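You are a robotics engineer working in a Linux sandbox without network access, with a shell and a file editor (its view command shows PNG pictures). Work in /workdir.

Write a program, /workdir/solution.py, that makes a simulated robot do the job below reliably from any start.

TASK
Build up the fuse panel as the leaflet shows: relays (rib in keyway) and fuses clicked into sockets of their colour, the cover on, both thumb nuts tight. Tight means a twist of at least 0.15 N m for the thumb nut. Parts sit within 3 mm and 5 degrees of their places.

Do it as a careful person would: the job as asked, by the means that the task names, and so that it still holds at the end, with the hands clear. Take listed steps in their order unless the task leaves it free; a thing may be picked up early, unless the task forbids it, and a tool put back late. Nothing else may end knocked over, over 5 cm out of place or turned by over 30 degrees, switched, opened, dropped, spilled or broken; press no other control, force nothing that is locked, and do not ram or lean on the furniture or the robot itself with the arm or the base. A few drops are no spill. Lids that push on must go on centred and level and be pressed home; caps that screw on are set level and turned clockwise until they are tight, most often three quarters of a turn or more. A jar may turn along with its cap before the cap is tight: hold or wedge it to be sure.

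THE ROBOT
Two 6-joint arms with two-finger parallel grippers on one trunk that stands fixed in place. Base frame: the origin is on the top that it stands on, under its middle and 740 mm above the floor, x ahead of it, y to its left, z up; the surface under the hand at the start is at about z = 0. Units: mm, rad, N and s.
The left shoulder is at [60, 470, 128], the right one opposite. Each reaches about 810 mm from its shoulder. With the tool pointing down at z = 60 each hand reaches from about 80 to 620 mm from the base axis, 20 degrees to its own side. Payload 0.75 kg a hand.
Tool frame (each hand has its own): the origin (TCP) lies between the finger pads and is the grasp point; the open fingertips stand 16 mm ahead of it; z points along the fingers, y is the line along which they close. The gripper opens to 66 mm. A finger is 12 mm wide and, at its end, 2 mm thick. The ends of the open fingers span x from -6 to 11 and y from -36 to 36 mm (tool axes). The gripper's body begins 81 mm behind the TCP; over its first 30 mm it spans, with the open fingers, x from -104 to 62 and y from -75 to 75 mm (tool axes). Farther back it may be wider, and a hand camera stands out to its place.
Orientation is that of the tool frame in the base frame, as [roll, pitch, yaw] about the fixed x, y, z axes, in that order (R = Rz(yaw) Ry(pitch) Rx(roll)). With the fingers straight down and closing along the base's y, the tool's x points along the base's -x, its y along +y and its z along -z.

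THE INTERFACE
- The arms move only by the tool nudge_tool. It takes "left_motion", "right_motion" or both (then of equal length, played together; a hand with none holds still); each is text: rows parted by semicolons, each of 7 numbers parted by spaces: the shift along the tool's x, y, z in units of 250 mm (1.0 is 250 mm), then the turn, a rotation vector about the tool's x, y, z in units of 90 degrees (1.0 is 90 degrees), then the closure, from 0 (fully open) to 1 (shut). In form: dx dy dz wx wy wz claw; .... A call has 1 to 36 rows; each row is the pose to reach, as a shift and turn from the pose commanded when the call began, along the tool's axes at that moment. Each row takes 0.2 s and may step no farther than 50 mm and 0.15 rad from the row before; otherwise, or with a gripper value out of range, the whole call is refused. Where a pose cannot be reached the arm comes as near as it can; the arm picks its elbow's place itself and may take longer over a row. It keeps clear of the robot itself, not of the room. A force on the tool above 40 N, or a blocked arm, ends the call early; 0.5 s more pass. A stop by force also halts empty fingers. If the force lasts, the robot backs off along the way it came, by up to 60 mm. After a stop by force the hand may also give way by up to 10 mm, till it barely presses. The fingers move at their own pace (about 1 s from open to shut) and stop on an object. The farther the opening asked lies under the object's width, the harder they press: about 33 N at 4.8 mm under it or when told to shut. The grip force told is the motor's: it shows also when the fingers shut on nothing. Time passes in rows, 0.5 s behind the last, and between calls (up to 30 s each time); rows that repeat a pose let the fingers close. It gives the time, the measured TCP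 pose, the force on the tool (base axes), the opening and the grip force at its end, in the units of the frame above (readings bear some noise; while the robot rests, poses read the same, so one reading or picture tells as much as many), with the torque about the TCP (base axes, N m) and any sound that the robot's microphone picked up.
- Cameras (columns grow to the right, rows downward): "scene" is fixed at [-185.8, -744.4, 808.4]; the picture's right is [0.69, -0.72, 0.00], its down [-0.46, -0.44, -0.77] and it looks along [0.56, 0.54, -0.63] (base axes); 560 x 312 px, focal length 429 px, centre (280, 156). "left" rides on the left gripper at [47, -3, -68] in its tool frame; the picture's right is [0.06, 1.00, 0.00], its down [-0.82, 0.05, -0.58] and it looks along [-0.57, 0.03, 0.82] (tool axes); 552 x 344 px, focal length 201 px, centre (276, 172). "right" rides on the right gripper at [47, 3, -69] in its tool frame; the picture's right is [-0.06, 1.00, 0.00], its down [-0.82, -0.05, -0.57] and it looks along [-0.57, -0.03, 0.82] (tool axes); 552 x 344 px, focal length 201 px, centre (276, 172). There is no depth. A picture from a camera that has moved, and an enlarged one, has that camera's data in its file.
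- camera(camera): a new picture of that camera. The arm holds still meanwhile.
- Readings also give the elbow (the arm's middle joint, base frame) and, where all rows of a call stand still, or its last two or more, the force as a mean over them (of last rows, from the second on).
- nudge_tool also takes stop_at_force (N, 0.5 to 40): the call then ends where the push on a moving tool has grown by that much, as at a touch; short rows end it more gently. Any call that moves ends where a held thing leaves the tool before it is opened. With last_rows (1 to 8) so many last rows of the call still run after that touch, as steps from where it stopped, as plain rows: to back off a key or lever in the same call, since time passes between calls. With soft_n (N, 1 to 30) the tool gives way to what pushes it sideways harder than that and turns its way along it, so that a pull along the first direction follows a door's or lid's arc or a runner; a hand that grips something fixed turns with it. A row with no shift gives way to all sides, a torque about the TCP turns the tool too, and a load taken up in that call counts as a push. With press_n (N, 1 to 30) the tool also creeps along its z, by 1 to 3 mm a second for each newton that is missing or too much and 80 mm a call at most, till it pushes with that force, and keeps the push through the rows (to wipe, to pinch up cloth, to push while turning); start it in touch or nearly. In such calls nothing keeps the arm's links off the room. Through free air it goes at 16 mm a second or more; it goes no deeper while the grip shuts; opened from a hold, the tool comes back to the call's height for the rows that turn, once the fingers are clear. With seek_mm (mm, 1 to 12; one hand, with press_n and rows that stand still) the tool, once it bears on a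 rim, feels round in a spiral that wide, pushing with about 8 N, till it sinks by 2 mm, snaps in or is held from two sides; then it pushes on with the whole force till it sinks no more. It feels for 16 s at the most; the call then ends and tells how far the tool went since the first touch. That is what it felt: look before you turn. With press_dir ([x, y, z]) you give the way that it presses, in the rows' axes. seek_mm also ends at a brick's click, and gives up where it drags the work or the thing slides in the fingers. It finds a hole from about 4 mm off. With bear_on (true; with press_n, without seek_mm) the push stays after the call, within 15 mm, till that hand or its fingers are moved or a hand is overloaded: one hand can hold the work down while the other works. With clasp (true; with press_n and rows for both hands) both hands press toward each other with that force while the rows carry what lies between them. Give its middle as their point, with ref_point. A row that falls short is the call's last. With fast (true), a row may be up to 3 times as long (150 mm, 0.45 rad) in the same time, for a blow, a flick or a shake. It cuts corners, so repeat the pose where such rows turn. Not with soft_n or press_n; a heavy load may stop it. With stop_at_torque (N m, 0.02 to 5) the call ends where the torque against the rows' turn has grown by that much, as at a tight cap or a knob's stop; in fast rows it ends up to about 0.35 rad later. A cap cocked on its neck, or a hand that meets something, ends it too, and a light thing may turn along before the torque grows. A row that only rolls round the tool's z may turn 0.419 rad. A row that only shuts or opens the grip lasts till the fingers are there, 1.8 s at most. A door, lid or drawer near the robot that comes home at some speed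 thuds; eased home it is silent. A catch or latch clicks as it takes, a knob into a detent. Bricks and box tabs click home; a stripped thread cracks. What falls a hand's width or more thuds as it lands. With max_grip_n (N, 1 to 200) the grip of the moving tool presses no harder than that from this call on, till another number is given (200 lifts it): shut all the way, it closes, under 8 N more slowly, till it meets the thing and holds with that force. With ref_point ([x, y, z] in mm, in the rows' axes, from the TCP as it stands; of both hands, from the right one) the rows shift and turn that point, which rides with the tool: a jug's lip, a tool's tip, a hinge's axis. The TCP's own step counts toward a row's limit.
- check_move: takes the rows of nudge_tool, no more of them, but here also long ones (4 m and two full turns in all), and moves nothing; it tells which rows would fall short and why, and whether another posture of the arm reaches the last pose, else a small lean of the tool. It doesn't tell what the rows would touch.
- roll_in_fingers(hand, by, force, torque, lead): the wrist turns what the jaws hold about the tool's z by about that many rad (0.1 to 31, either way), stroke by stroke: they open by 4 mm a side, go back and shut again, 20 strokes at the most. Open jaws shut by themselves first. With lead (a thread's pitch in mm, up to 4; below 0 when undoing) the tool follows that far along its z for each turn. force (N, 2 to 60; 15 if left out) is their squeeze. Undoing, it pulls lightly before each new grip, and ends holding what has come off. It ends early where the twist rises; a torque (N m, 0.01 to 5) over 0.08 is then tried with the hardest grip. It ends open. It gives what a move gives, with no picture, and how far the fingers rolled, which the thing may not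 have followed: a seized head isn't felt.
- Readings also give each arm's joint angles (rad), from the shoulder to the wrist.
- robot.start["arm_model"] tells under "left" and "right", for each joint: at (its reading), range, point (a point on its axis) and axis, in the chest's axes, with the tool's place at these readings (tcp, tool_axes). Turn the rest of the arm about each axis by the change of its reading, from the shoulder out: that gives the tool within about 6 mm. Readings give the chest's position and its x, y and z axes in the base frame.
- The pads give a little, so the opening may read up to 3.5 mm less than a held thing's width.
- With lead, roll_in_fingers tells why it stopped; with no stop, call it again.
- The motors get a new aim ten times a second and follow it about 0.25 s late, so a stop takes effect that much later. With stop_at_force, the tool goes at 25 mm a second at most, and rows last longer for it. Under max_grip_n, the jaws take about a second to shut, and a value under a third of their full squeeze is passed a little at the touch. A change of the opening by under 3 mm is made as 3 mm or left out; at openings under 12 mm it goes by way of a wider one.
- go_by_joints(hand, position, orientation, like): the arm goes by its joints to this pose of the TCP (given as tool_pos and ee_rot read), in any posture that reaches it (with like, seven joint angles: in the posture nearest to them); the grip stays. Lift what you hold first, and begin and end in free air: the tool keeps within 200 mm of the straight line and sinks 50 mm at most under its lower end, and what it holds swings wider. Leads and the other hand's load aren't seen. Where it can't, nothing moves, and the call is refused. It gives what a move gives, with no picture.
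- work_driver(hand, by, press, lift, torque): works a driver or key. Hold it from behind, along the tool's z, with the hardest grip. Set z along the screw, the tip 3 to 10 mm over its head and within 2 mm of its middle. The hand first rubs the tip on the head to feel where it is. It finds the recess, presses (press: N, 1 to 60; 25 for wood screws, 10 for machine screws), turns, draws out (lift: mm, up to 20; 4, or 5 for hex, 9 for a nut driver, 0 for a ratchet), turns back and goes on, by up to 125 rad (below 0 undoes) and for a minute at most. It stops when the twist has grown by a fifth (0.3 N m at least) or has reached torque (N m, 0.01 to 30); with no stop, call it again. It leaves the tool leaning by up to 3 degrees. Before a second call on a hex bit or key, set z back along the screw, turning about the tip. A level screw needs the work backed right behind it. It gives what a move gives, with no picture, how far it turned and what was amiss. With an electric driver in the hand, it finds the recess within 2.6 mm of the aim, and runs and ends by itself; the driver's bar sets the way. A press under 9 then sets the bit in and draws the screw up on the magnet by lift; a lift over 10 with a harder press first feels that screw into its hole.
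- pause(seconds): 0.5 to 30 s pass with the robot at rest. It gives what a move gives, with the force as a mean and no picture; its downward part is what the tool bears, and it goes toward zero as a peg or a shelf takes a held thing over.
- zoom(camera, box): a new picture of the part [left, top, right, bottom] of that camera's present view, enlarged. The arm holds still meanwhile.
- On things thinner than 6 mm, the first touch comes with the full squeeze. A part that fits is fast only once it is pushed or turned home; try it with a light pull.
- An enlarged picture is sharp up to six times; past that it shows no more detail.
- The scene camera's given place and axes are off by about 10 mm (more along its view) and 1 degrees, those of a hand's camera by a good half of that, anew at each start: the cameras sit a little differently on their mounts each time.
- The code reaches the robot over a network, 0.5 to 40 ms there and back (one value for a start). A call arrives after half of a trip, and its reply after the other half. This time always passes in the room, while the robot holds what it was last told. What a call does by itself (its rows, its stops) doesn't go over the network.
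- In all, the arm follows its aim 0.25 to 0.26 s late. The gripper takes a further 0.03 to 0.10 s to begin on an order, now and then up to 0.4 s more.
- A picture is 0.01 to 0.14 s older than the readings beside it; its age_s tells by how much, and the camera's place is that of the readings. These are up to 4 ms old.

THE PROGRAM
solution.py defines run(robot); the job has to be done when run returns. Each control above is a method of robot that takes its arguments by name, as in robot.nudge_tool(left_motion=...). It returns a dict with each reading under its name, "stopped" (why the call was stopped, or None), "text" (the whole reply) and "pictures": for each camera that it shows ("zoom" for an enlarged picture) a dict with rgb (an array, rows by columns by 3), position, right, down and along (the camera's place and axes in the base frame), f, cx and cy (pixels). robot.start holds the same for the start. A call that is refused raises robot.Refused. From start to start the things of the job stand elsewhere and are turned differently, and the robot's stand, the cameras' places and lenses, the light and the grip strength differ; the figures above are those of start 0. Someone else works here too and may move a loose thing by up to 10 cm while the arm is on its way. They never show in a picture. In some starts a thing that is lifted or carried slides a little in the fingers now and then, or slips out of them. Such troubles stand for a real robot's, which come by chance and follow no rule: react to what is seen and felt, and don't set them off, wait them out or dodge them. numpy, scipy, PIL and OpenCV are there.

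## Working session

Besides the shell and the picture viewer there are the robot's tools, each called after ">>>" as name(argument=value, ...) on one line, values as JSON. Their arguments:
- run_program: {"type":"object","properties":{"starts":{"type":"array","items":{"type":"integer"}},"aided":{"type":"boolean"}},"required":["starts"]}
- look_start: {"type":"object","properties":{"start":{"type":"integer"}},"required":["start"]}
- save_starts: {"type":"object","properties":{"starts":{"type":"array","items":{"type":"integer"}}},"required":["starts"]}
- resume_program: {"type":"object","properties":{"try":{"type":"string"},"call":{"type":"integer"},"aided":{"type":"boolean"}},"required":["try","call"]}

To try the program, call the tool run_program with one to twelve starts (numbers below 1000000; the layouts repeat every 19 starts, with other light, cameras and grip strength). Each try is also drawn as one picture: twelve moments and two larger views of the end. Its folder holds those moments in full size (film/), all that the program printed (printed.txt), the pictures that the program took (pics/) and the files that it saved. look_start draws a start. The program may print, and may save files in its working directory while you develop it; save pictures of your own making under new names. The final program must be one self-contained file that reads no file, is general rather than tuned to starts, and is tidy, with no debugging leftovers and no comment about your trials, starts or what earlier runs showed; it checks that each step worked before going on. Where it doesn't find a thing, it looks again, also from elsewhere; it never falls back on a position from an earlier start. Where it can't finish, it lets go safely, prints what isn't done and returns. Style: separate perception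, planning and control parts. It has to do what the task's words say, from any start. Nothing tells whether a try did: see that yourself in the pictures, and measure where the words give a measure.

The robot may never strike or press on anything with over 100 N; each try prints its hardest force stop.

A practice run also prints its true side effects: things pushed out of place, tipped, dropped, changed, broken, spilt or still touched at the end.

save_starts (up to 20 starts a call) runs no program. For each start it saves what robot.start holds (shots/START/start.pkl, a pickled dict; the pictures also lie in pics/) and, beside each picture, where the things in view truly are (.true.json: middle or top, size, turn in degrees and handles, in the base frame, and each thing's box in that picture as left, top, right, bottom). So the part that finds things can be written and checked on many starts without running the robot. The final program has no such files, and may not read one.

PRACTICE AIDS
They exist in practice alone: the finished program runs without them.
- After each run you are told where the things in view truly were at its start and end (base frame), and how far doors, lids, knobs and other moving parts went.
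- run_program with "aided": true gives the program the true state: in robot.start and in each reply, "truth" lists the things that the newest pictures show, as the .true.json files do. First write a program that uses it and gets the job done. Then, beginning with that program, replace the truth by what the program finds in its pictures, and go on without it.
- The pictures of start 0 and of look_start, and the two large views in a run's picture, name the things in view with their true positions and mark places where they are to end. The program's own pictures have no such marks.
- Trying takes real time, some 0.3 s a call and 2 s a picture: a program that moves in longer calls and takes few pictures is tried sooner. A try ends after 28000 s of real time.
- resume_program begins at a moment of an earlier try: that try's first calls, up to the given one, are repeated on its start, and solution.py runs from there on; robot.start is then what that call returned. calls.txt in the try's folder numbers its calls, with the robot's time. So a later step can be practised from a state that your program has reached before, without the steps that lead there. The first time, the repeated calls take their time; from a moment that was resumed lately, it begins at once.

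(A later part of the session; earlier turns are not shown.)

```bash
cd /workdir && cat src/5_scene.py src/6_planning.py srch.py
```

```text
# ---- what is where

COLOURS = {"red": [FUSE], "orange": [FUSE], "yellow": [FUSE], "green": [FUSE], "blue": [FUSE, RELAY],
           "purple": [RELAY], "white": [RELAY], "dark": [NUT]}


class Scene:
    """The panel, its sockets, the loose things, and what only stands in the way."""

    def __init__(self):
        self.panel, self.table = None, None
        self.steps = leaflet_steps()
        self.places = [place for step in self.steps for place in step]
        self.things, self.fixtures, self.clutter = [], [], []
        self.failed_tools = []

    def fitted(self):
        return [Thing(place.kind, place.colour, place.seats(self.panel)[0]) for place in self.places if place.filled]

    def panel_boxes(self):
        boxes = [box.at(self.panel) for box in PANEL_BOXES]
        return boxes + [box for thing in self.fitted() for box in thing.boxes()[:2 if thing.kind is COVER else 1]]

    def boxes(self, without=()):
        """All obstacles. Until the table is surveyed, the arms keep high and do not reach far beyond the panel."""
        if self.table is None:
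            far = 400 if self.panel is None else self.panel[0, 3] + 180
            return robot_boxes() + [Box((far, -800, 0), (800, 300, 300)), Box((0, -700, 0), (700, 700, 60))]
        things = [box for thing in self.things + self.fixtures if thing not in without for box in thing.boxes()]
        return robot_boxes() + self.panel_boxes() + self.clutter + things

    def survey(self, views):
        """Take stock from views that cover the table."""
        chart = Chart(views)
        self.table, self.fixtures, self.things = chart.table(), [], []
        for kind, span in ((LEAFLET, 46), (RACKS[0], 90), (RACKS[1], 90)):
            fixture = chart.search(kind, deg(np.arange(-span, span, 2)))
            if fixture.score > 0.9:
                fixture.pose = fit_footprint(views, fixture)
                self.fixtures.append(fixture)
                chart.explain(fixture.hulls(5)[0])
        self.update(views)
        for box in self.boxes():
            chart.explain(box.corners(25 + box.corners()[:, 2].max() / 3))
        self.clutter = chart.clutter(self.table)

    def of_kind(self, kind):
        return [thing for thing in self.things if thing.kind is kind]

    def racks(self):
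        return [fixture for fixture in self.fixtures if fixture.kind in RACKS]

    def on_panel(self, thing):
        return thing.place[2] > PANEL_HEIGHT and self.panel_boxes()[0].beside(thing.place) < 4

    def rack_around(self, thing):
        """The rack in which a part's blades stick, or None."""
        upright = thing.pose[2, 2] > 0.9 and thing.place[2] > RACK_HEIGHT
        return next((rack for rack in self.racks() if upright and rack.boxes()[0].beside(thing.place) < 12), None)

    def neighbours(self, thing):
        """The small things near a thing, nearest first."""
        away = {other: norm(other.place - thing.place) for other in self.things if other.kind is not COVER}
        return sorted((other for other in away if other is not thing and away[other] < 80), key=away.get)

    def distrust(self, tool):
        """A cost for tool poses that are like those with which something failed."""
        return sum(2.0 for failed in self.failed_tools if all(np.less(gap(failed, tool), (25, 0.3))))

    def count_as_loose(self, socket):
        """Take the part in a socket for one that still has to be put in."""
        part = Thing(socket.kind, socket.colour, shifted(socket.seats(self.panel)[0], socket.started / 2 * Z))
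        part.checked, socket.filled = True, False
        self.things.append(part)

    def missing(self, things):
        """How many of each sort of thing the rest of the job needs beyond the given ones."""
        needed = [(place.colour, place.kind) for place in self.places if not place.filled]
        return collections.Counter(needed) - collections.Counter((thing.colour, thing.kind) for thing in things)

    def find_cover(self, views):
        """The cover in a list, if its handle shows with room for the rest of it."""
        others = Obstacles(robot_boxes() + self.panel_boxes() + [box for thing in self.fixtures for box in thing.boxes()])
        covers = [cover for cover in find_things(views, "dark", [COVER], self.table)
                  if others.clearance(cover.boxes()[1].skin(20)) > -12
                  and cv2.pointPolygonTest(self.table, cover.place[:2], True) > 60]
        return sorted(covers, key=lambda cover: -cover.score)[:1]

    def distractions(self, colour):
        """Convex solids that could pass for a loose thing of that colour, or that hide the table."""
        hulls = [box.corners(4) for box in robot_boxes() + [WIRES.at(self.panel)]]
        hulls += [socket.label_box(self.panel).corners(3) for socket in SOCKETS if socket.colour == colour]
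        hulls += [thing.hulls(3)[0] for thing in self.fitted()]
        for thing in self.fixtures + self.of_kind(COVER):
            if thing.kind is LEAFLET or colour in ("white", "dark"):
                hulls += thing.hulls(6 if thing.kind is LEAFLET else 3)
        return hulls + [box.corners(4) for box in self.panel_boxes() if colour == "dark"]

    def update(self, views, close=False):
        """Replace what was known of the things that the views should show by what they do show.

        Glare can look like a part, so a faint find, or one on the panel, counts only if its like is missing.
        """
        for rack in self.racks() if close else ():
            rack.pose = fit_footprint(views, rack)
        if self.missing(self.things)["dark", COVER]:
            self.things += self.find_cover([view.without(self.distractions("dark")) for view in views])
        supports = [rack.boxes()[0] for rack in self.racks()] + self.panel_boxes()[:1]
        found, kept = [], self.of_kind(COVER)
        for colour, kinds in COLOURS.items():
            hulls = self.distractions(colour)
            hulls += [corners for thing in found if colour in ("white", "dark") for corners in thing.hulls(3)]
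            cleared = [view.without(hulls) for view in views]
            found += find_things(cleared, colour, kinds, self.table, supports)
            for thing in self.things:
                if thing.colour == colour and thing.kind in kinds:
                    replaced = any(other.colour == colour and norm(other.place - thing.place) < 22 for other in found)
                    if not replaced and all(view.shows(thing.place) < 0.8 for view in cleared):
                        kept.append(thing)
        for thing in found:
            thing.checked = close and max(view.shows(thing.place, 30) for view in views) > 0.9
        self.things = []
        for thing in sorted(found + kept, key=lambda thing: self.on_panel(thing) / 4 - thing.score):
            if self.missing(self.things)[thing.colour, thing.kind] or thing.score > 0.6 and not self.on_panel(thing):
                self.things.append(thing)


# ======================================================================================
# Planning
# ======================================================================================

class Obstacles:
    """Boxes that the arms have to keep clear of."""

    def __init__(self, boxes):
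        self.boxes = list(boxes)
        self.turns = np.array([box.pose[:3, :3] for box in self.boxes], np.float32)
        self.centres = np.array([box.pose[:3, 3] for box in self.boxes], np.float32)
        self.halves = np.array([box.half for box in self.boxes], np.float32)
        self.extents = np.einsum("bij,bj->bi", abs(self.turns), self.halves)

    def clearance(self, points, radii=0.0, limit=30.0):
        """The least distance from the balls to a box, at most limit; negative if they overlap."""
        reach = np.max(radii) + limit
        near = ((self.centres + self.extents > points.min(0) - reach)
                & (self.centres - self.extents < points.max(0) + reach)).all(1)
        if not near.any():
            return limit
        local = (points.astype(np.float32) - self.centres[near, None]) @ self.turns[near]
        beyond = abs(local) - self.halves[near, None]
        distance = norm(np.maximum(beyond, 0)) + np.minimum(beyond.max(2), 0)
        return min(float((distance - radii).min()), limit)


def arm_balls(chain, q):
    """Balls that cover the forearm and the wrist."""
    points = chain.links(q)[0]
    return points[2] + np.linspace(0, 1, 8)[:, None] * (points[3] - points[2]), 45.0


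def room(chain, q, obstacles, hand, limit=30.0):
    """Clearance of the hand (points and radii) and the forearm from the obstacles and the table."""
    points, radii = apply(chain.tool(q), hand[0]), hand[1]
    return min(obstacles.clearance(points, radii, limit), float((points[:, 2] - radii).min()) + 1.0,
               obstacles.clearance(*arm_balls(chain, q), limit))


BODY = Obstacles(robot_boxes())


def into_body(arm, tool, width):
    """How far the arm at a pose reaches into the margin around the robot's body, which goes by the joints as read."""
    return -room(arm.chain, arm.chain.joints(tool) - arm.offsets, BODY, hand_points(width), 0.0)


def route(chain, start, goal, obstacles, hand):
    """Joint angles to pass through from start to goal, or None. Tight ends may stay as tight as they are."""
    ends = [(chain.tool(q)[:3, 3], room(chain, q, obstacles, hand) - 2) for q in (start, goal)]
    chance = np.random.default_rng(0)

    def free(a, b, wanted):
        count = int(np.sum(abs(b - a) * [650, 650, 500, 220, 220, 110]) / 25) + 1
        for k in sorted(range(1, count + 1), key=lambda k: -(k & -k)):
            q = a + (b - a) * k / count
            at = chain.tool(q)[:3, 3]
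            needed = min(wanted, *(tight + 0.1 * max(norm(at - end) - 20, 0) for end, tight in ends))
            if room(chain, q, obstacles, hand) < needed:
                return False
        return True

    def raised(q, height, stray):
        lifted = chain.joints(shifted(chain.tool(q), height * np.r_[stray * chance.uniform(-1, 1, 2), 1]))
        if chain.slack(lifted) > 0 and abs(lifted - q).max() < 1:
            return lifted
        bend = np.array([0, -1, stray * chance.uniform(0, 1), 0, 0, 0])
        return np.clip(q + bend * height / 450, chain.LOW, chain.HIGH)

    def level(a, b, stray):
        """Joint angles between a and b, with the wrist on a straight or bowed line."""
        first, last = (chain.links(q)[0][3] for q in (a, b))
        bow, pace, steps = stray * chance.uniform(-150, 150, 3) * [1, 1, 0], 3 ** (stray * chance.uniform(-1, 1)), []
        for share in (0.25, 0.5, 0.75):
            q, wrist = a + (b - a) * share ** pace, first + (last - first) * share + bow * np.sin(np.pi * share)
            points, _, tool = chain.links(q)
            moved = chain.joints(shifted(tool, wrist - points[3]))
            steps.append(moved if chain.slack(moved) > 0 and abs(moved - q).max() < 1.2 else q)
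        return steps

    def paths():
        yield [goal]
        for height, stray in itertools.product((50, 80, 120, 170, 230, 290), [0] + [0.4, 1] * 8):
            a, b = raised(start, height, stray), raised(goal, height, stray)
            yield [a, *level(a, b, stray), b, goal]
        for height in (30, 80, 160) * 25:
            a, b = raised(start, height, 0.8), raised(goal, height, 0.8)
            c, d = a + chance.uniform(0, 0.5) * (b - a), b + chance.uniform(0, 0.5) * (a - b)
            c[1:3] = d[1:3] = chance.uniform(-0.8, 0.1), chance.uniform(0.9, 1.9)
            yield [a, c, d, b, goal]

    for wanted in (22, 10, 4):
        for path in paths():
            if all(free(a, b, wanted) for a, b in zip([start] + path, path)):
                return path
    return None


def looking_at(arm, point, distance, heading, lean=0.0, aside=0.0):
    """The tool's pose that shows a point in the clear part of the picture, above the fingertips.

    With lean and aside zero the camera sees the point from straight above; heading turns the
    hand about the vertical.
    """
    R = rot(Z, heading) @ DOWN @ rot(X, aside) @ rot(Y, lean + deg(10))
    sight = np.array([-np.sin(deg(10)), 0, np.cos(deg(10))])
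    return frame(R, np.asarray(point, float) - R @ (arm.mount[:3, 3] + distance * sight))


def viewpoints(arm, point, distances, headings):
    """Reachable joint angles for a look at a point, those that look straightest down and are nearest first."""
    found, now = [], arm.q
    leans = deg([0, -15, 15, -30, 30, -45])
    for (rank, distance), heading, lean, aside in itertools.product(enumerate(distances), headings, leans, leans[:5]):
        q = arm.chain.joints(looking_at(arm, point, distance, heading, lean, aside))
        if arm.chain.slack(q) > 0.05:
            found.append((np.hypot(lean, aside) + 0.2 * rank + 0.04 * abs(q - now).sum(), q))
    return [q for _, q in sorted(found, key=lambda one: one[0])]


def most_varied(postures, features, count):
    """The first of the postures, and those whose features differ most from the ones chosen before."""
    features, chosen = np.array(features), [0]
    while len(chosen) < min(count, len(postures)):
        chosen.append(np.argmax(norm(features[:, None] - features[chosen]).min(1)))
    return [postures[k] for k in chosen if postures]


def all_round(arm, point, obstacles):
    """Postures for looks at a point from above and from several sides."""
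    postures, eyes = [], []
    for q in viewpoints(arm, point, [210], deg(np.arange(0, 360, 60))):
        eye = arm.camera_pose(q)[:3, 3] - point
        if eye[2] > 0.84 * norm(eye) and room(arm.chain, q, obstacles, arm.hand) >= 25:
            postures.append(q)
            eyes.append(eye)
    return most_varied(postures, eyes, 5)


def arm_boxes(chain, q, width):
    """Boxes around an arm that stands still."""
    points, _, tool = chain.links(q)
    finger = finger_sections(width)
    pieces = [np.vstack([piece, piece * [1, -1, 1]]).reshape(-1, 3)
              for piece in (finger[:6], finger[5:9], finger[8:11], finger[10:])]
    boxes = [Box(piece.min(0) - 8, piece.max(0) + 8, tool) for piece in pieces + [box.corners() for box in HAND_BODY]]
    for a, b in ((points[0], points[2]), (points[2], points[3])):
        along = (b - a) / norm(b - a)
        across = rot(Z, q[0]) @ Y
        pose = frame(np.column_stack([np.cross(across, along), across, along]), a)
        boxes.append(Box((-60, -50, -40), (60, 50, norm(b - a) + 40), pose))
    return boxes


def calibration_postures(arm, panel, obstacles, count=11):
    """Views of the panel's labels in postures that differ as much as possible."""
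    chance, hand, found = np.random.default_rng(1), hand_points(66), []
    for _ in range(500):
        target = apply(panel, [-20, arm.sign * chance.uniform(-10, 50), 0])
        pose = looking_at(arm, target, chance.uniform(170, 300), chance.uniform(-np.pi, np.pi),
                          deg(chance.uniform(-35, 28)), deg(chance.uniform(-22, 22)))
        q = arm.chain.joints(pose)
        if arm.chain.slack(q) > 0.05 and room(arm.chain, q, obstacles, hand) >= 30:
            found.append(q)
    return sorted(most_varied(found, [q * [2, 2, 2, 1, 1.5, 0.6] for q in found], count), key=lambda q: q[5])
from h import *
import fp
HUES['brass']=(72,0.09,16)
BLADES=[Box((x-a,y-b,-23.5),(x+a,y+b,-12.5)) for x,y,a,b in((0,8.4,3.15,.4),(0,-8.4,3.15,.4),(-8.4,0,.4,3.15),(6,0,3.15,.4))]
PIECES={FUSE:[(b.corners(),'metal') for b,_,_ in FUSE.trimmings],
        RELAY:[(b.corners(),'metal') for b in BLADES]+[(RELAY.trimmings[1][0].corners(),'dark')],
        NUT:[(cylinder(6.5,-10,-6),'brass')]}
def hull_edges(corners,step):
    rows=[]; hull=ConvexHull(corners)
    for one,others in enumerate(hull.neighbors):
        for other in others[others>one]:
            normals=hull.equations[[one,other],:3]
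            a,b=corners[np.intersect1d(hull.simplices[one],hull.simplices[other])]
            count=round(norm(b-a)/step)*(normals[0]@normals[1]<0.9)
            rows+=[(a+(b-a)*(k+.5)/count,(b-a)/norm(b-a),*normals) for k in range(count)]
    return rows
@functools.cache
def edges_of(kind):
    body=kind.body if kind is NUT else bevelled(kind.size-.6,0)
    rows=hull_edges(body,3.)+[r for c,_ in PIECES[kind] for r in hull_edges(c,3.)]
    rows=[rows[k] for k in np.random.default_rng(0).permutation(len(rows))]
    return tuple(np.array(c,np.float32) for c in zip(*rows))
@functools.cache
def faces_of(kind):
    g=np.random.default_rng(0); rows=[]
    for corners,look,n in [(kind.body,0,60)]+[(c,1,16) for c,l in PIECES[kind] if l!='metal']:
        hull=ConvexHull(corners); tri=corners[hull.simplices]; area=norm(np.cross(tri[:,1]-tri[:,0],tri[:,2]-tri[:,0]))
        for k in np.searchsorted(np.cumsum(area)/area.sum(),(np.arange(n)+.5)/n):
            rows.append((g.dirichlet([2,2,2])@tri[k],hull.equations[k,:3],look))
    rows=[rows[k] for k in g.permutation(len(rows))]
    return tuple(np.array(c,np.float32) for c in zip(*rows))
def edge_map(view):
    smooth=cv2.GaussianBlur(np.log(view.rgb+12),(0,0),1.0)
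    t=((cv2.Sobel(smooth,-1,1,0)+1j*cv2.Sobel(smooth,-1,0,1))**2).mean(-1)/64
    m=abs(t); crest=m>=np.where(t.real>0,cv2.dilate(m,np.ones((1,3))),cv2.dilate(m,np.ones((3,1))))
    t=crest*t/(m+0.012**2)*view.clear
    return np.float32(np.dstack([t.real,t.imag]))
TURNS=Rotation.create_group('O').as_matrix()
class Search:
    def __init__(s,views,colour,kind):
        s.views,s.kind=views,kind; s.sharp=[edge_map(v) for v in views]
        s.looks=[np.float32(np.dstack([patches(v.rgb,colour,2)*v.clear,likeness(v.rgb,'brass' if kind is NUT else 'dark')*v.clear,v.clear])) for v in views]
        for l in s.looks: l[[0,-1]]=0; l[:,[0,-1]]=0
        s.g=np.random.default_rng(0)
    def blur(s,mm,point):
        s.edges=[]
        for v,e,l in zip(s.views,s.sharp,s.looks):
            sg=mm*v.f/v.depth(point); e=cv2.GaussianBlur(e,(0,0),sg)*2.5*sg
            s.edges.append(np.float32(np.dstack([e/np.maximum(norm(e),1)[...,None]*l[...,2:],l[...,2]])))
    def hidden(s,points,toward):
        half=np.float32(s.kind.size/2-.8); ends=np.array([(side*half-points)/(toward+1e-6) for side in(-1,1)])
        en,le=ends.min(0).max(-1),ends.max(0).min(-1)
        return (en<le)&(le>0.02)&(abs(points)>half+.6).any(-1)
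    def rate(s,poses,every=1,detail=False):
        if len(poses)>4000: return np.concatenate([s.rate(poses[k:k+4000],every) for k in range(0,len(poses),4000)])
        P,Tn,n1,n2=(c[::every] for c in edges_of(s.kind)); F,n,look=(c[::every] for c in faces_of(s.kind))
        sums=np.zeros((3,3,len(poses)))
        for v,E,L in zip(s.views,s.edges,s.looks):
            M=np.float32(inv(v.pose)@poses); Rt=M[:,:3,:3].transpose(0,2,1); o=M[:,None,:3,3]; eye=-(o@M[:,:3,:3])
            c=P@Rt+o; sl=c[...,:2]/c[...,2:]; t=Tn@Rt; d=t[...,:2]-sl*t[...,2:]; L2=d[...,0]**2+d[...,1]**2+1e-6
            seen=((eye[:,0]@n1.T>(P*n1).sum(1))|(eye[:,0]@n2.T>(P*n2).sum(1)))
            if every==1: seen&=~s.hidden(P,eye-P)
            e=sample(E,sl*v.f+v.centre); w=seen*np.sqrt(L2)
            val=-(e[...,0]*(d[...,0]**2-d[...,1]**2)+e[...,1]*2*d[...,0]*d[...,1])/L2
            sums[0]+=[(w*val).sum(1),(w*e[...,2]).sum(1),w.sum(1)]
            c=F@Rt+o; l=sample(L,c[...,:2]/c[...,2:]*v.f+v.centre)
            w=np.maximum(eye[:,0]@n.T-(F*n).sum(1),0)/norm(eye)
            if every==1: w*=~s.hidden(F,eye-F)
            for k in(0,1): ww=w*(look==k); sums[1+k]+=[(ww*l[...,k]).sum(1),(ww*l[...,2]).sum(1),ww.sum(1)]
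        sh=sums[:2,0]/np.maximum(sums[:2,1],.6*sums[:2,2]+1e-6)
        acc=(sums[2,0]-.5*sums[2,1])/np.maximum(sums[1,1],.6*sums[1,2]+1e-6)
        sunk=np.maximum(s.kind.size.min()/2-s.room(poses[:,:3,3]),0)
        return (*sh,acc,sunk) if detail else sh[0]+.8*np.minimum(sh[1],.75)+.8*acc-.02*sunk
    def jitter(s,poses,n,mm,rad):
        out=np.repeat(poses[:,None],n,1); k=out.shape[:2]
        out[:,1:,:3,3]+=s.g.normal(0,1,(k[0],n-1,3))*mm
        out[:,1:,:3,:3]=Rotation.from_rotvec(s.g.normal(0,1,(k[0]*(n-1),3))*rad).as_matrix().reshape(k[0],n-1,3,3)@out[:,1:,:3,:3]
        return out
    def best(s,fam,keep,every):
        r=s.rate(fam.reshape(-1,4,4),every).reshape(fam.shape[:2]); k=np.argsort(-r.max(1))[:keep]
        return fam[k,r.argmax(1)[k]]
    def anywhere(s,places):
        s.blur(2.,places.mean(0))
        l=sum(sample(L,v.pixels(places.reshape(-1,100,3))).reshape(-1,3) for v,L in zip(s.views,s.looks))
        places=places[(l[:,0]>.65*l[:,2])&(l[:,2]>.5*len(s.views))]; s.n=len(places)
        if len(places)<10: return None
        N=int(np.clip(len(places)*25,5000,120000)); poses=np.tile(np.eye(4),(N,1,1,1))
        poses[:,0,:3,3]=s.g.choice(places,N); poses[:,0,:3,:3]=Rotation.random(N,random_state=s.g).as_matrix()
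        poses=s.best(poses,1500,4)
        for blur,rounds,keep,mm,dg,every in((2,2,500,2.5,7,4),(1.5,2,100,1.5,5,2),(1.2,2,12,1,3,2)):
            s.blur(blur,places.mean(0))
            for _ in range(rounds): poses=s.best(s.jitter(poses,16,mm,deg(dg)),keep,every)
        poses=(poses[:,None]@np.array([frame(R) for R in TURNS])).reshape(-1,4,4)
        for blur,rounds,keep,mm,dg,every in((1.2,2,80,1,3,1),(1,3,20,.7,2,1),(.8,4,4,.35,1,1)):
            s.blur(blur,places.mean(0))
            for _ in range(rounds): poses=s.best(s.jitter(poses,16,mm,deg(dg)),keep,every)
        return poses[0]
def distances(ob,points):
    out=[]
    for part in np.array_split(points,len(points)//20000+1):
        near=((ob.centres+ob.extents>part.min(0)-30)&(ob.centres-ob.extents<part.max(0)+30)).all(1)
        b=abs((np.float32(part)-ob.centres[near,None])@ob.turns[near])-ob.halves[near,None]
        out.append((norm(np.maximum(b,0))+np.minimum(b.max(2),0)).min(0,initial=30))
    return np.concatenate(out)
def look_for(sc,views,point,colour,kind):
    hulls=[b.corners(4) for b in robot_boxes()+[WIRES.at(sc.panel)]]+[s.label_box(sc.panel).corners(1) for s in SOCKETS if s.colour==colour]
    hulls+=[t.hulls(1)[0] for t in sc.fitted()+sc.things if t.colour==colour]+[t.hulls(6)[0] for t in sc.fixtures if t.kind is LEAFLET]
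    views=[v.without(hulls) for v in views]
    places=np.random.default_rng(0).uniform([-75,-75,2],[75,75,95],(100000,3))+[*point[:2],0]
    ob=Obstacles(sc.boxes()); rm=lambda p:np.minimum(distances(ob,p),p[:,2]); d=rm(places); places=places[(d>kind.size.min()/2-6)&(d<24)]
    S=Search(views,colour,kind); S.room=rm; return S,S.anywhere(places[:len(places)//100*100])
```

```bash
cd /workdir && cat src/7_moves.py
```

```text
# ---- how to take a part and where to bring it

HOVER = 42.0
RUN_UP = -18 * X  # a seat is approached from this side


class Hold:
    """A way to hold a thing, in its frame: the fingers close along `axis`, point along `approach` and end at `tip`."""

    def __init__(self, kind, axis, approach, tip, cost):
        along = kind.visible @ axis
        self.axis, self.width, self.cost = axis, np.ptp(along), cost
        R = np.column_stack([np.cross(axis, approach), axis, approach])
        self.tool = frame(R, tip + axis * (along.min() + along.max()) / 2 - R @ TIP)


def top_holds(kind, axes, leans, height):
    """Holds from the part's top, with the fingertips at a height in it. The slanted ones also reach a lying part."""
    holds = []
    for axis, way, lean in itertools.product(axes, (1, -1), sorted({*deg(leans), *-deg(leans)}, key=abs)):
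        approach, side = rot(way * axis, lean) @ -Z, np.cross(Z, axis)
        deepest = abs(side) @ kind.size / 2 - 1.3 - 5.1 * np.cos(lean)
        sideways = min(2.5 * abs(np.sin(lean)), deepest if abs(lean) > 0.3 else 0)
        holds.append(Hold(kind, way * axis, approach, side * np.sign(approach @ side) * sideways + height * Z, 0.0))
    return holds


# Deep holds stand a hard pull; fitting holds leave room for the socket and the neighbours.
DEEP_HOLDS = {kind: top_holds(kind, [axis], [33, 40, 47], -4.5) for kind, axis in ((FUSE, Y), (RELAY, X))}
FITTING_HOLDS = {kind: top_holds(kind, [X, Y], [0, 15, 28, 35, 41, 47], 2.6) for kind in (FUSE, RELAY)}
FITTING_HOLDS[COVER] = [Hold(COVER, axis, rot(axis, lean) @ -Z, -5 * Z, 2 * abs(lean))
                        for axis in (X, -X) for lean in deg([0, 12, -12, 25, -25, 38, -38])]
FITTING_HOLDS[NUT] = [Hold(NUT, axis, -Z, np.cross(Z, axis) * TIP[0] - 4.5 * Z, 0.0)
                      for axis in (rot(Z, turn) @ X for turn in deg(np.arange(0, 360, 15)))]


def carrying_holds(thing):
    """Holds from above on a thing as it lies."""
    axes = np.vstack([np.eye(3), -np.eye(3)])
    down = axes[np.argmin(axes @ thing.pose[2, :3])]
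    half = abs(down) @ thing.kind.size / 2
    holds = []
    for axis, lean in itertools.product(axes[abs(axes @ down) < 0.5], deg([0, 20, -20, 38, -38, 52, -52])):
        approach, across = rot(axis, lean) @ down, np.cross(axis, down)
        deep = min(half - 1.3 - 5.1 * abs(np.sin(lean)), 5)
        depths = [(deep, 0)] + ([(9 - half, 0.5)] if half > 10 and not axis[2] else [])
        for (depth, cost), shift in itertools.product(depths, (0, 6, -6)):
            tip = depth * down + (shift + 3 * np.sin(lean)) * across
            holds.append(Hold(thing.kind, axis, approach, tip, cost + abs(shift) / 15 + abs(lean) / 3 + abs(axis[2]) * 1.2))
    return holds


def lowest_tip(R):
    """The point of the shut fingertips that touches first when the tool comes down turned by R."""
    return TIP - np.clip(R[2] * 8, -1, 1) * [5.1, 2, 0]


def from_above(tool):
    return tool[2, 2] < -0.5 and abs(tool[2, 1]) < 0.35


def access(arm, tool, obstacles, widths, ease):
    """The widest of the openings with which the hand can come down to a pose, and a cost for tightness; or None.

    ease is how far the joints have to stay from their limits.
    """
    low = arm.chain.joints(tool)
    if arm.chain.slack(low) < ease:
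        return None
    high = arm.chain.joints(shifted(tool, HOVER * Z))
    slack = min(arm.chain.slack(low), arm.chain.slack(high))
    if slack < ease or abs(high - low).max() > 0.5:
        return None
    for width in widths:
        hand = hand_points(width)
        if room(arm.chain, low, obstacles, hand, 8.0) > 0 and room(arm.chain, high, obstacles, hand, 8.0) > 3:
            clear = obstacles.clearance(apply(tool, hand[0]), hand[1], 8.0)
            return width, 1 / (0.5 + clear) + 0.04 / (0.04 + slack) + (widths[0] - width) / 8
    return None


def touches(point, obstacles, ease):
    """Ways to set the shut fingertips on a point, as cost, arm and tool pose; upright ones cost least."""
    found, leans = [], deg([0, 12, -12, 27, -27, 45])
    for heading, lean, aside in itertools.product(deg(np.arange(0, 360, 30)), leans, leans[:5]):
        R = rot(Z, heading) @ DOWN @ rot(X, aside) @ rot(Y, lean)
        tool = frame(R, point - R @ lowest_tip(R))
        for arm in obstacles:
            if free := access(arm, tool, obstacles[arm], [0], ease):
                found.append((free[1] + 3 * np.hypot(lean, aside), arm, tool))
    return sorted(found, key=lambda one: one[0])


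class Move:
    """Take a thing with an arm and a hold, and bring it to a pose: a seat in `place`, or else a spot on the table.

    support is the pose at which the other hand holds down what the thing is drawn out of.
    """

    def __init__(self, thing, arm, hold, opening, cost):
        self.thing, self.arm, self.hold, self.opening, self.cost = thing, arm, hold, opening, cost
        self.goal = self.place = self.support = None

    def to(self, goal, place, cost):
        move = copy.copy(self)
        move.goal, move.place, move.cost = goal, place, self.cost + cost
        return move


def cheapest(moves):
    return min(moves, key=lambda move: move.cost, default=None)


class MovePlanner:
    """Plans the moves of one thing. obstacles holds, for each arm, everything but that thing."""

    def __init__(self, thing, obstacles, scene):
        self.thing, self.obstacles, self.scene = thing, obstacles, scene

    def take(self, pose, arm, hold, ease=0.2):
        """The start of a move for the thing at a pose on the table, or None."""
        tool = pose @ hold.tool
        found = from_above(tool) and access(arm, tool, self.obstacles[arm], hold.width + np.array([14, 9, 5]), ease)
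        if not found:
            return None
        cost = found[1] + hold.cost + max(0, tool[2, 2] + 0.65) * 8 + self.scene.distrust(tool)
        return Move(self.thing, arm, hold, found[0], cost)

    def takes(self, holds):
        """The ways to take the thing where it lies, best first."""
        moves = [move for arm in self.obstacles for hold in holds if (move := self.take(self.thing.pose, arm, hold, 0.0))]
        return sorted(moves, key=lambda move: move.cost)

    def best_seat(self, arm, hold, places):
        """Seat, place and cost for the part in that hold, or None."""
        seats = []
        for place in places:
            for seat in place.seats(self.scene.panel):
                tool = seat @ hold.tool
                if found := access(arm, shifted(tool, place.started * Z), self.obstacles[arm], [hold.width + 3], 0.1):
                    cramped = into_body(arm, shifted(tool, RUN_UP + HOVER * Z), found[0]) / 4
                    seats.append((seat, place, found[1] + 1 + hold.tool[2, 2] + cramped + self.scene.distrust(tool)))
        return min(seats, key=lambda one: one[2], default=None)

    def straight_in(self, places):
        """The best move that ends in one of the places, or None."""
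        return cheapest(take.to(*seat) for take in self.takes(FITTING_HOLDS[self.thing.kind])
                        if (seat := self.best_seat(take.arm, take.hold, places)))

    def out_of_rack(self, rack):
        """The best move from a rack to a free spot, with the other hand on the rack; or None."""
        inner, top = rack.kind.size[:2] / 2 - 12, RACK_HEIGHT / 2 + 2
        supports = sorted(((cost + norm(spot - self.thing.place) / 15, arm, tool)
                           for spot in Box((*-inner, top), (*inner, top), rack.pose).skin(24)
                           for cost, arm, tool in touches(spot, self.obstacles, 0.1)[::3]), key=lambda one: one[0])
        takes = []
        for take in self.takes(DEEP_HOLDS[self.thing.kind]):
            chain, grasp = take.arm.chain, self.thing.pose @ take.hold.tool
            swept = [chain.joints(rocked(shifted(grasp, up * Z), way)) for up in (0, 25) for way in (-1, 1)]
            taker = Obstacles(box for q in swept for box in arm_boxes(chain, q, take.hold.width))
            for cost, arm, tool in supports:
                if arm is not take.arm and access(arm, tool, taker, [0], 0.1):
                    take.support, take.cost = tool, take.cost + cost
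                    takes.append(take)
                    break
        return self.lay_down(self.resting_poses(24), takes) if takes else None

    @functools.cache
    def free_spots(self, count):
        """Free patches of the table with their costs; roomy patches near the panel are best."""
        obstacles = next(iter(self.obstacles.values()))
        grid = [np.array([x, y, 10.0]) for x in range(90, 500, 20) for y in range(-400, 460, 20)]
        rated = [(norm(spot - self.scene.panel[:3, 3]) / 12 - clear, spot) for spot in grid
                 if (clear := obstacles.clearance(spot[None], 0, 65)) > 34 and norm(spot - self.thing.place) > 30]
        spots = []
        for cost, spot in sorted(rated, key=lambda one: one[0]):
            if len(spots) < count and all(norm(spot - other) > 50 for _, other in spots):
                spots.append((cost / 30 + 1.5, spot))
        return spots

    def resting_poses(self, count):
        rests = [(R, height) for R, height, odds in self.thing.kind.rests if odds == 1]
        rests += [(rot(Y, -np.pi / 2), 4.5)] if self.thing.kind is FUSE else []
        return [(cost, frame(rot(Z, yaw) @ R, [spot[0], spot[1], height]))
                for cost, spot in self.free_spots(count) for R, height in rests for yaw in deg(np.arange(0, 360, 30))]

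    def lay_down(self, poses, takes=None):
        """The best move that ends at one of the poses (cost, pose), or None."""
        moves, poses = [], sorted(poses, key=lambda one: one[0])
        for tried, take in enumerate(takes or self.takes(carrying_holds(self.thing))):
            if moves and tried >= 24:
                break
            for cost, pose in poses:
                if moves and take.cost + cost > cheapest(moves).cost:
                    break
                if put := self.take(pose, take.arm, take.hold):
                    moves.append(take.to(pose, None, cost + put.cost - take.hold.cost))
        return cheapest(moves)

    def lay_ready(self, poses, ways):
        """The best move to one of the poses from which one of the ways (a cost for each arm and hold) leads on; or None."""
        stages = []
        for cost, pose in poses:
            onward = [take.cost + ways[way] for way in ways if (take := self.take(pose, *way))]
            if onward:
                stages.append((cost + min(onward) - 0.1 * len(onward), pose))
        return self.lay_down(stages)

    def to_stage(self, places):
        """The best move to a spot from which the part can go straight into one of the places, or None."""
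        seats = {(arm, hold): seat[2] for arm in self.obstacles for hold in FITTING_HOLDS[self.thing.kind]
                 if (seat := self.best_seat(arm, hold, places))}
        return self.lay_ready(self.resting_poses(24), seats)

    def into_the_open(self, away_from=None):
        """The best move to a free spot, if possible one within reach of both arms; or None."""
        return self.lay_down([(cost + abs(pose[1, 3]) / 150, pose) for cost, pose in self.resting_poses(24)[::2]
                              if away_from is None or norm(pose[:3, 3] - away_from) > 120])

    def ready_to_tip(self):
        """The best move, without tipping the thing, to a spot from which it can be tipped onto its usual side; or None."""
        thing, rests = self.thing, self.resting_poses(24)[::2]
        tippings = {(arm, hold): 0 for arm in self.obstacles for hold in carrying_holds(thing)
                    if any(self.take(pose, arm, hold) for _, pose in rests)}
        poses = [(cost, frame(rot(Z, yaw) @ thing.pose[:3, :3], [spot[0], spot[1], thing.rest_height]))
                 for cost, spot in self.free_spots(24) for yaw in deg(np.arange(0, 360, 30))]
        return self.lay_ready(poses, tippings)

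    def best_move(self, places):
        """The next move toward one of the places, or None; an awkward way straight in gives way to an easy detour."""
        rack = self.scene.rack_around(self.thing)
        if rack and (supported := self.out_of_rack(rack)):
            return supported
        direct = self.straight_in(places)
        if direct and direct.cost < 3:
            return direct
        detour = self.to_stage(places)
        if direct and not (detour and detour.cost + 1 < direct.cost):
            return direct
        return detour or self.into_the_open() or self.ready_to_tip()

    def drag(self):
        """How to slide the thing, with shut fingertips on its top, to where it can be taken: arm, tool pose, shift."""
        place, obstacles = self.thing.place, next(iter(self.obstacles.values()))
        top = np.r_[place[:2], self.thing.top]
        tight = min(obstacles.clearance(place[None]), 14) - 1
        shifts = []
        for length, turn in itertools.product((20, 40, 65, 95), deg(np.arange(0, 360, 15))):
            shift = rot(Z, turn) @ X * length
            if obstacles.clearance(place + np.linspace(0, 1, 12)[:, None] * shift) > tight:
                shifts.append((length / 6 - obstacles.clearance((place + shift)[None], 0, 45), shift))
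        ways = touches(top, self.obstacles, 0.03)[:60]
        for _, shift in sorted(shifts, key=lambda one: one[0]):
            for _, arm, tool in ways:
                along = (shifted(tool, share * shift) for share in (1, 0.75, 0.5, 0.25))
                if all(access(arm, pose, self.obstacles[arm], [0], 0.03) for pose in along):
                    return arm, tool, shift
        return None


def free_place(arm, obstacles, scene):
    """A pose on a free patch of the table at which the arm can let go of its load."""
    load = arm.load
    held = (arm.pose @ load.pose)[:3, :3]
    rests = [(rot(Z, turn) @ R @ rot(Z, spin), height) for R, height, _ in load.kind.rests
             for turn in deg(np.arange(0, 360, 30)) for spin in (0, np.pi) if spin == 0 or load.kind is FUSE]
    rests.sort(key=lambda rest: rest[1] / 10 + gap(frame(rest[0]), frame(held))[1] / 3)
    planner = MovePlanner(Thing(load.kind, load.colour, arm.pose @ load.pose), {arm: obstacles}, scene)
    for R, height in rests:
        for _, spot in planner.free_spots(16):
            pose = frame(R, [spot[0], spot[1], height])
            tool = pose @ inv(load.pose)
            if from_above(tool) and not scene.distrust(tool):
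                if access(arm, shifted(tool, 2 * Z), obstacles, [arm.width + 12], 0.1):
                    return pose
    raise Trouble(f"there is no place for the {load}")
```

```bash
cd /workdir && cat src/8_job.py
```

```text
# ======================================================================================
# The job
# ======================================================================================

SURVEY_TARGETS = np.array([(110, 20), (330, 60), (550, 130), (590, 400), (340, 480), (330, 270), (120, 250),
                           (110, -200), (330, -200), (520, -170), (560, -480), (330, -480)])
MOST_ACTIONS, MOST_TROUBLES = 220, 45
TIGHT = 0.28


class Job:
    def __init__(self, robot):
        self.robot = robot
        self.arms = [Arm(robot, "left"), Arm(robot, "right")]
        self.calibration = Calibration(self.arms)
        self.scene = Scene()
        self.busy = None
        self.actions = self.troubles = 0
        self.doubts = []

    # ---- getting about

    def other(self, arm):
        return self.arms[1 - self.arms.index(arm)]

    def obstacles(self, arm, without=()):
        """What the arm has to keep clear of, once the other one is parked."""
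        other = self.other(arm)
        posture = other.home if other is self.busy else other.q
        return Obstacles(self.scene.boxes(without) + arm_boxes(other.chain, posture, other.width))

    def travel(self, arm, q):
        """Take the arm to joint angles by a free route; the other arm is parked first."""
        if self.busy is not arm:
            if self.busy is not None:
                self.park(self.busy)
            self.busy = arm
        for _ in range(3):
            path = route(arm.chain, arm.q, q, self.obstacles(arm), arm.hand)
            if path is None:
                raise Blocked("there is no free way for the arm")
            arm.resync()
            if arm.follow(path):
                return
        raise Blocked("the arm was held up")

    def hover(self, arm, tool):
        """Go to above a pose, and remember it if the arm cannot get there."""
        try:
            self.travel(arm, arm.chain.joints(shifted(tool, HOVER * Z)))
        except Blocked:
            self.scene.failed_tools.append(tool)
            raise

    def park(self, arm):
        self.busy = arm
        self.travel(arm, arm.home)
        self.busy = None

    def look_from(self, arm, postures, clearance=25):
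        """Go to the first of the postures that is clear; False if there is none."""
        obstacles, hand = self.obstacles(arm), arm.hand
        for q in postures:
            if room(arm.chain, q, obstacles, hand) >= clearance:
                self.travel(arm, q)
                arm.wait()
                return True
        return False

    # ---- calibration

    def read_fingertips(self, arm):
        view = arm.view(apply(arm.pose, fingertip_outline(arm.width)[0]), 14, hide_fingers=False)
        fit = fit_fingertips(view)
        if fit.share > 0.8:
            self.calibration.add(arm, view, fit, of_panel=False)
        return fit.share > 0.8

    def read_labels(self, arm):
        """Fit the panel in the arm's present view and feed the calibration; False if it does not show."""
        if self.scene.panel is None:
            view = arm.view()
            ahead = frame(p=view.on_level(view.size * [0.5, 0.2], PANEL_HEIGHT))
            guess = search_panel(view, ahead, 200, deg(np.arange(-24, 25, 4)))
        else:
            view = arm.view(apply(self.scene.panel, LABEL_OUTLINE[0]), 15)
            guess = search_panel(view, self.scene.panel, 60, deg(np.arange(-9, 10, 3)))
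        if guess is None:
            return False
        fit = fit_labels([view], guess, (4, 3, 1.5, 1, 0.6))
        if fit.matched < 160 or fit.share < 0.5:
            return False
        self.calibration.add(arm, view, fit)
        self.scene.panel = self.calibration.panel
        return True

    def find_panel(self):
        for x, y in ((260, -20), (260, -170), (260, 130), (160, -20), (360, -20)):
            for arm in reversed(self.arms):
                postures = viewpoints(arm, [x, y, PANEL_HEIGHT], (270, 230), -arm.sign * deg([0, 40]))
                if self.look_from(arm, postures) and self.read_labels(arm):
                    return
        raise Trouble("the panel was not found")

    def calibrate(self):
        for arm in reversed(self.arms):
            self.park(arm)
        self.find_panel()
        for arm in reversed(self.arms):
            labels, fingertips = 0, 0
            for q in calibration_postures(arm, self.scene.panel, self.obstacles(arm)):
                labels += self.look_from(arm, [q]) and self.read_labels(arm)
                if labels > 3 and fingertips < 2:
                    fingertips += self.read_fingertips(arm)
            if labels < 5:
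                raise Trouble(f"the {arm.side} camera could not be calibrated")

    # ---- looking for things

    def survey(self):
        """Look the whole table over; the places looked at differ a little each time."""
        views, stray = [], np.random.default_rng(self.actions).uniform(-50, 50, 2) * (self.scene.table is not None)
        for arm in self.arms:
            for x, y in SURVEY_TARGETS + stray:
                if (y > self.scene.panel[1, 3]) == (arm.sign > 0):
                    if self.look_from(arm, viewpoints(arm, [x, y, 0], (380, 320, 260), deg([0, 20, -20, 180]))):
                        views += arm.panorama()
        self.scene.survey(views)

    def get_bearings(self):
        self.calibrate()
        self.survey()

    def look_at(self, point, distances, headings):
        """Bring a camera over a point, if possible that of the nearer arm; returns the arm."""
        for arm in sorted(self.arms, key=lambda arm: norm(arm.chain.shoulder - point) - 120 * (arm is self.busy)):
            if self.look_from(arm, viewpoints(arm, point, distances, headings)):
                if arm.width < 20:
                    arm.grip(45)
                return arm
        raise Trouble("there is no place to look from")

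    def inspect(self, point):
        """Take a close look at the things near a point, and look around if one of them has gone."""
        scene, point = self.scene, np.r_[point[:2], 10.0]
        missing = scene.missing(scene.things).total()
        arm = self.look_at(point, (190, 230, 160, 280), deg(np.arange(0, 360, 60) + 23 * self.troubles))
        scene.update([arm.view(point, 75)], close=True)
        if scene.missing(scene.things).total() > missing:
            self.troubles += 0.5
            self.look_around(point)
        for thing in scene.things:
            thing.checked |= norm(thing.place[:2] - point[:2]) < 25

    def look_around(self, point):
        """Look for missing things in the wider surroundings of a point."""
        for heading in deg([0, 180, 90]):
            arm = self.look_at(np.r_[point[:2], 0], (350, 300, 260), heading + deg([0, 25, -25, 50, -50]))
            self.scene.update(arm.panorama())
            if not self.scene.missing(self.scene.things):
                return

    def clear_up(self, point):
        """Find out what has changed around a point."""
        self.inspect(point)
        if self.scene.missing(self.scene.things):
            self.look_around(point)

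    # ---- handling loose things

    def planner(self, thing, *gone):
        return MovePlanner(thing, {arm: self.obstacles(arm, (thing, *gone)) for arm in self.arms}, self.scene)

    def approach(self, arm, thing, tool, opening):
        """Hover over a tool pose (in the thing's frame) and measure the thing anew; returns the pose to go to."""
        self.hover(arm, thing.pose @ tool)
        arm.grip(opening)
        again = find_again(arm.view(thing.place, thing.kind.radius + 20), thing)
        if again is None:
            self.scene.failed_tools.append(thing.pose @ tool)
            self.scene.things.remove(thing)
            raise Trouble(f"the {thing} does not lie as expected", thing.place)
        turned, thing.pose = gap(again.pose, thing.pose)[1] > 1, again.pose
        if turned:
            raise Trouble(f"the rib of the {thing} is on another side")
        return thing.pose @ tool

    def take(self, move):
        thing, arm = move.thing, move.arm
        tool = self.approach(arm, thing, move.hold.tool, move.opening)
        above = shifted(tool, (thing.top - apply(tool, TIP)[2] + 6) * Z)
        arm.line(above)
        arm.settle(above, 1.2, 3)
        arm.line(tool, 10)
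        if arm.settle(tool) < 3.0:
            arm.grip(0)
        if not -3.5 < arm.width - move.hold.width < 1.5:
            self.scene.failed_tools.append(tool)
            arm.grip(move.opening)
            raise Trouble(f"the fingers missed the {thing}", thing.place)
        self.scene.things.remove(thing)
        arm.load = Thing(thing.kind, thing.colour, inv(move.hold.tool))
        if move.support is not None:
            self.draw_out(arm, move.support)
        arm.line(shifted(tool, HOVER * Z))

    def draw_out(self, arm, support):
        """Draw the load up out of a rack, in which it may sit tight, while the other hand holds the rack down."""
        helper = self.busy = self.other(arm)
        grasp = arm.pose
        try:
            helper.grip(0)
            self.hover(helper, support)
            helper.line(shifted(support, -4 * Z), 8)
            helper.press(helper.pose, -30 * Z)
            if not arm.work_loose():
                raise Trouble(f"the {arm.load} is stuck in its rack", arm.pose[:3, 3])
        except Trouble:
            self.scene.failed_tools.append(grasp)
            arm.relax()
            arm.grip(45)
            raise
        finally:
            self.attempt(helper.rise, HOVER)
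            self.attempt(self.park, helper)
            self.busy = arm

    def lay(self, arm, pose):
        """Lay the load down at a pose."""
        load, tool = arm.load, pose @ inv(arm.load.pose)
        self.hover(arm, tool)
        arm.line(shifted(tool, 7 * Z))
        arm.settle(shifted(tool, 6 * Z), 1.5, 3)
        if not arm.touching:
            arm.line(shifted(tool, 0.8 * Z), 8)
        arm.grip(arm.width + 12)
        load.pose, load.checked = pose, True
        self.scene.things.append(load)
        arm.line(shifted(tool, HOVER * Z))

    def put_away(self, arm):
        """Lay the load down on any free patch of the table, much as it is held."""
        pose = free_place(arm, self.obstacles(arm), self.scene)
        self.lay(arm, pose)
        self.scene.things[-1].checked = False

    def slide(self, thing, arm, tool, shift):
        """Drag a thing along the table with the shut fingertips on its top."""
        tool = self.approach(arm, thing, inv(thing.pose) @ tool, 30)
        arm.grip(0)
        arm.line(shifted(tool, 8 * Z))
        arm.settle(shifted(tool, 7 * Z), 1.0)
        arm.line(tool, 8)
        arm.press(arm.pose, -6 * Z)
        arm.drag(shift, -6 * Z)
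        arm.relax()
        arm.rise(HOVER)
        thing.pose = shifted(thing.pose, shift)
        self.inspect(thing.place)

    def free(self, thing):
        """Work toward a thing that the fingers cannot get at: take a neighbour away, or slide the thing out."""
        self.troubles += 1
        for other in self.scene.neighbours(thing):
            if self.planner(thing, other).takes(carrying_holds(thing)):
                if not other.checked:
                    return self.inspect(other.place)
                if move := self.planner(other).into_the_open(away_from=thing.place):
                    self.take(move)
                    return self.lay(move.arm, move.goal)
        way = self.planner(thing).drag()
        if way is None:
            raise Trouble(f"the {thing} cannot be reached", thing.place)
        self.slide(thing, *way)

    # ---- fitting things to the panel

    def line_up(self, arm, seat):
        """Measure, over a seat, how the load sits in the fingers; returns the seat as this camera sees it."""
        load, scene = arm.load, self.scene
        corners = apply(inv(arm.mount @ twist(arm.mount_error)) @ load.pose, load.kind.body)
        box, views = arm.lens.box_around(corners, 14), []
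        for by in ((-14, 6, HOVER), (7, -6, 34), (0, 0, 26)):
            arm.line(shifted(seat, by) @ inv(load.pose))
            views.append(arm.picture(box))
        grip = HandFit(views, load)
        if grip.share < 0.35:
            raise Trouble(f"the {load} does not show in the fingers")
        held = Thing(load.kind, load.colour, views[-1].tool @ grip.pose)
        read_print(views[-1], held)
        load.pose = inv(views[-1].tool) @ held.pose
        if gap(load.pose, grip.pose)[1] > 1:
            raise Trouble(f"the rib of the {load} is on another side")
        view = arm.view(seat[:3, 3], 75)
        hidden = [Thing(load.kind, load.colour, view.tool @ load.pose)] + scene.fitted()
        view = view.without([thing.hulls(1.5)[0] for thing in hidden])
        fit = fit_labels([view], scene.panel, (3, 2, 1, 0.6), np.diag([6, 6, 10] + [4e5] * 3))
        return fit.pose @ inv(scene.panel) @ seat if fit.matched > 25 and fit.share > 0.45 else seat

    def offer(self, arm, seat, engage):
        """Bring the load over a seat and try a few times to engage it there. What cannot be lifted off again is engaged."""
        self.hover(arm, shifted(seat, RUN_UP + 20 * Z * (arm.load.kind is COVER)) @ inv(arm.load.pose))
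        for _ in range(3):
            if engage(Fitting(arm, self.line_up(arm, seat))) or not arm.rise(20, 4.0):
                return
            self.troubles += 0.5
        self.scene.failed_tools.append(seat @ inv(arm.load.pose))
        raise Trouble(f"the {arm.load} does not go into its place")

    def insert(self, move):
        arm, socket = move.arm, move.place
        arm.heard.clear()
        self.offer(arm, move.goal, Fitting.push_in)
        socket.filled, socket.fast, socket.presses = True, arm.clicked, 0
        arm.grip(move.hold.width + 4)
        arm.rise(30)

    def press_home(self, socket):
        """Press on the part in a socket with the shut fingertips till it clicks."""
        scene = self.scene
        top = apply(scene.panel, socket.middle + (socket.kind.size[2] / 2 + socket.started) * Z)
        ways = touches(top, {arm: self.obstacles(arm) for arm in self.arms}, 0.15)
        if not ways or socket.presses == 2:
            scene.count_as_loose(socket)
            raise Trouble(f"the {socket} has to be put in again")
        _, arm, tool = min(ways, key=lambda way: way[0] + norm(way[1].chain.shoulder - top) / 60 + scene.distrust(way[2])
                           + 0.2 * abs(way[1].chain.joints(way[2]) - way[1].q).sum())
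        socket.presses += 1
        arm.grip(0)
        self.travel(arm, arm.chain.joints(shifted(tool, 19 * Z)))
        depth = arm.click(tool)
        socket.fast, socket.filled = arm.clicked, arm.clicked or depth < arm.NOTHING_THERE
        arm.line(shifted(tool, 29 * Z))
        if not socket.filled:
            raise Trouble(f"the {socket} is not in its socket", top)
        if not socket.fast:
            scene.failed_tools.append(tool)
            raise Trouble(f"the {socket} did not click")

    def put_cover_on(self, move):
        self.offer(move.arm, move.goal, Fitting.lower_onto_studs)
        move.place.filled = move.place.fast = True
        move.arm.grip(move.hold.width + 20)
        move.arm.rise(HOVER)

    def screw_on(self, move):
        arm, grip = move.arm, move.arm.load.pose
        wound_back = lambda seat: abs(arm.chain.joints(seat @ inv(grip))[5] + arm.STROKE / 2)
        seat = min(move.place.seats(self.scene.panel), key=wound_back)
        try:
            self.offer(arm, shifted(seat, move.place.started * Z), Fitting.start_thread)
        finally:
            move.place.filled = arm.load is None  # a nut that has left the fingers may sit on the stud
        move.place.filled = True
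        self.run_down(arm, move.place)

    def run_down(self, arm, place):
        """With the fingers around a nut on its stud, turn it stroke by stroke until it is tight."""
        over = shifted(place.seats(self.scene.panel)[0], 3.5 * Z) @ FITTING_HOLDS[NUT][0].tool
        wound_back = np.r_[arm.chain.joints(over)[:5], -arm.STROKE / 2]
        for _ in range(14):
            arm.grip(38)
            arm.roll(wound_back[5] - arm.q[5], 0 * Z)
            arm.settle(arm.chain.tool(wound_back))
            arm.grip(0, 15)
            place.filled = arm.width > 15
            place.fast = place.filled and not arm.roll(arm.STROKE, -4 * Z, stop_at_torque=0.1) and arm.withstands(TIGHT)
            if place.fast or not place.filled:
                break
        arm.grip(38)
        arm.rise(HOVER)
        if not place.filled:
            raise Trouble(f"the {place} is not on its stud", over[:3, 3])
        if not place.fast:
            raise Trouble(f"the {place} is not tight yet")

    def tighten(self, place):
        """Go back to a nut that sits loose on its stud, and turn it tight."""
        nut = Thing(NUT, place.colour, shifted(place.seats(self.scene.panel)[0], 3.5 * Z))
        move = cheapest(self.planner(nut).takes(FITTING_HOLDS[NUT]))
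        if move is None:
            raise Trouble(f"the {place} cannot be reached")
        arm, tool = move.arm, nut.pose @ move.hold.tool
        self.hover(arm, tool)
        arm.grip(move.opening)
        arm.line(tool, 10)
        self.run_down(arm, place)

    # ---- what to do next

    def effort(self, thing, places):
        planner = self.planner(thing)
        move = planner.straight_in([place for place in places if place.suits(thing)])
        if move:
            return move.cost - thing.checked
        return 20 + min([take.cost for take in planner.takes(carrying_holds(thing))], default=20) - thing.checked

    def fetch(self, places):
        """Bring the handiest thing one move nearer to one of the places."""
        things = [thing for thing in self.scene.things if any(place.suits(thing) for place in places)]
        if not things:
            self.troubles += 6
            return self.survey()
        thing = min(things, key=lambda thing: self.effort(thing, places))
        if not thing.checked:
            return self.inspect(thing.place)
        planner, places = self.planner(thing), [place for place in places if place.suits(thing)]
        move = planner.best_move(places)
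        if move is None:
            return self.free(thing)
        self.take(move)
        if move.place is None:
            return self.lay(move.arm, move.goal)
        {COVER: self.put_cover_on, NUT: self.screw_on}.get(thing.kind, self.insert)(move)

    def advance(self, step):
        """Do the next thing toward a step of the leaflet."""
        loose = [place for place in step if place.filled and not place.fast]
        if self.busy and self.busy.load:
            self.put_away(self.busy)
        elif self.doubts:
            self.clear_up(self.doubts.pop())
        elif loose:
            (self.tighten if loose[0].kind is NUT else self.press_home)(loose[0])
        else:
            self.fetch([place for place in step if not place.filled])

    def attempt(self, action, *arguments):
        """Carry out an action; after a trouble, get the hand clear and note where things may have changed.

        A picture from which nothing can be reckoned counts as a trouble too.
        """
        while True:
            try:
                return action(*arguments)
            except (Trouble, ValueError, cv2.error) as trouble:
                print(f"Trouble: {trouble}.")
                self.troubles += 1
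                if getattr(trouble, "place", None) is not None:
                    self.doubts.append(trouble.place)
                if self.busy is None or action == self.busy.rise:
                    return
                action, arguments = self.busy.rise, [HOVER]

    def build(self):
        """Go through the leaflet's steps in their order, as far as possible."""
        for step in self.scene.steps:
            while not all(place.fast for place in step):
                if self.troubles > MOST_TROUBLES or self.actions > MOST_ACTIONS:
                    return
                self.actions += 1
                self.attempt(self.advance, step)

    def finish(self):
        """Let go, take the hands clear, and tell what is left to do."""
        if self.busy and self.busy.load:
            self.attempt(self.put_away, self.busy)
        if self.busy:
            self.attempt(self.park, self.busy)
        left = [str(place) for place in self.scene.places if not place.fast]
        print("Not done: " + "; ".join(left) + "." if left else "The fuse panel is built up.")


def run(robot):
    job = Job(robot)
    while job.scene.table is None and job.troubles < 3:
        job.attempt(job.get_bearings)
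    if job.scene.table is not None:
        job.build()
    job.finish()
```

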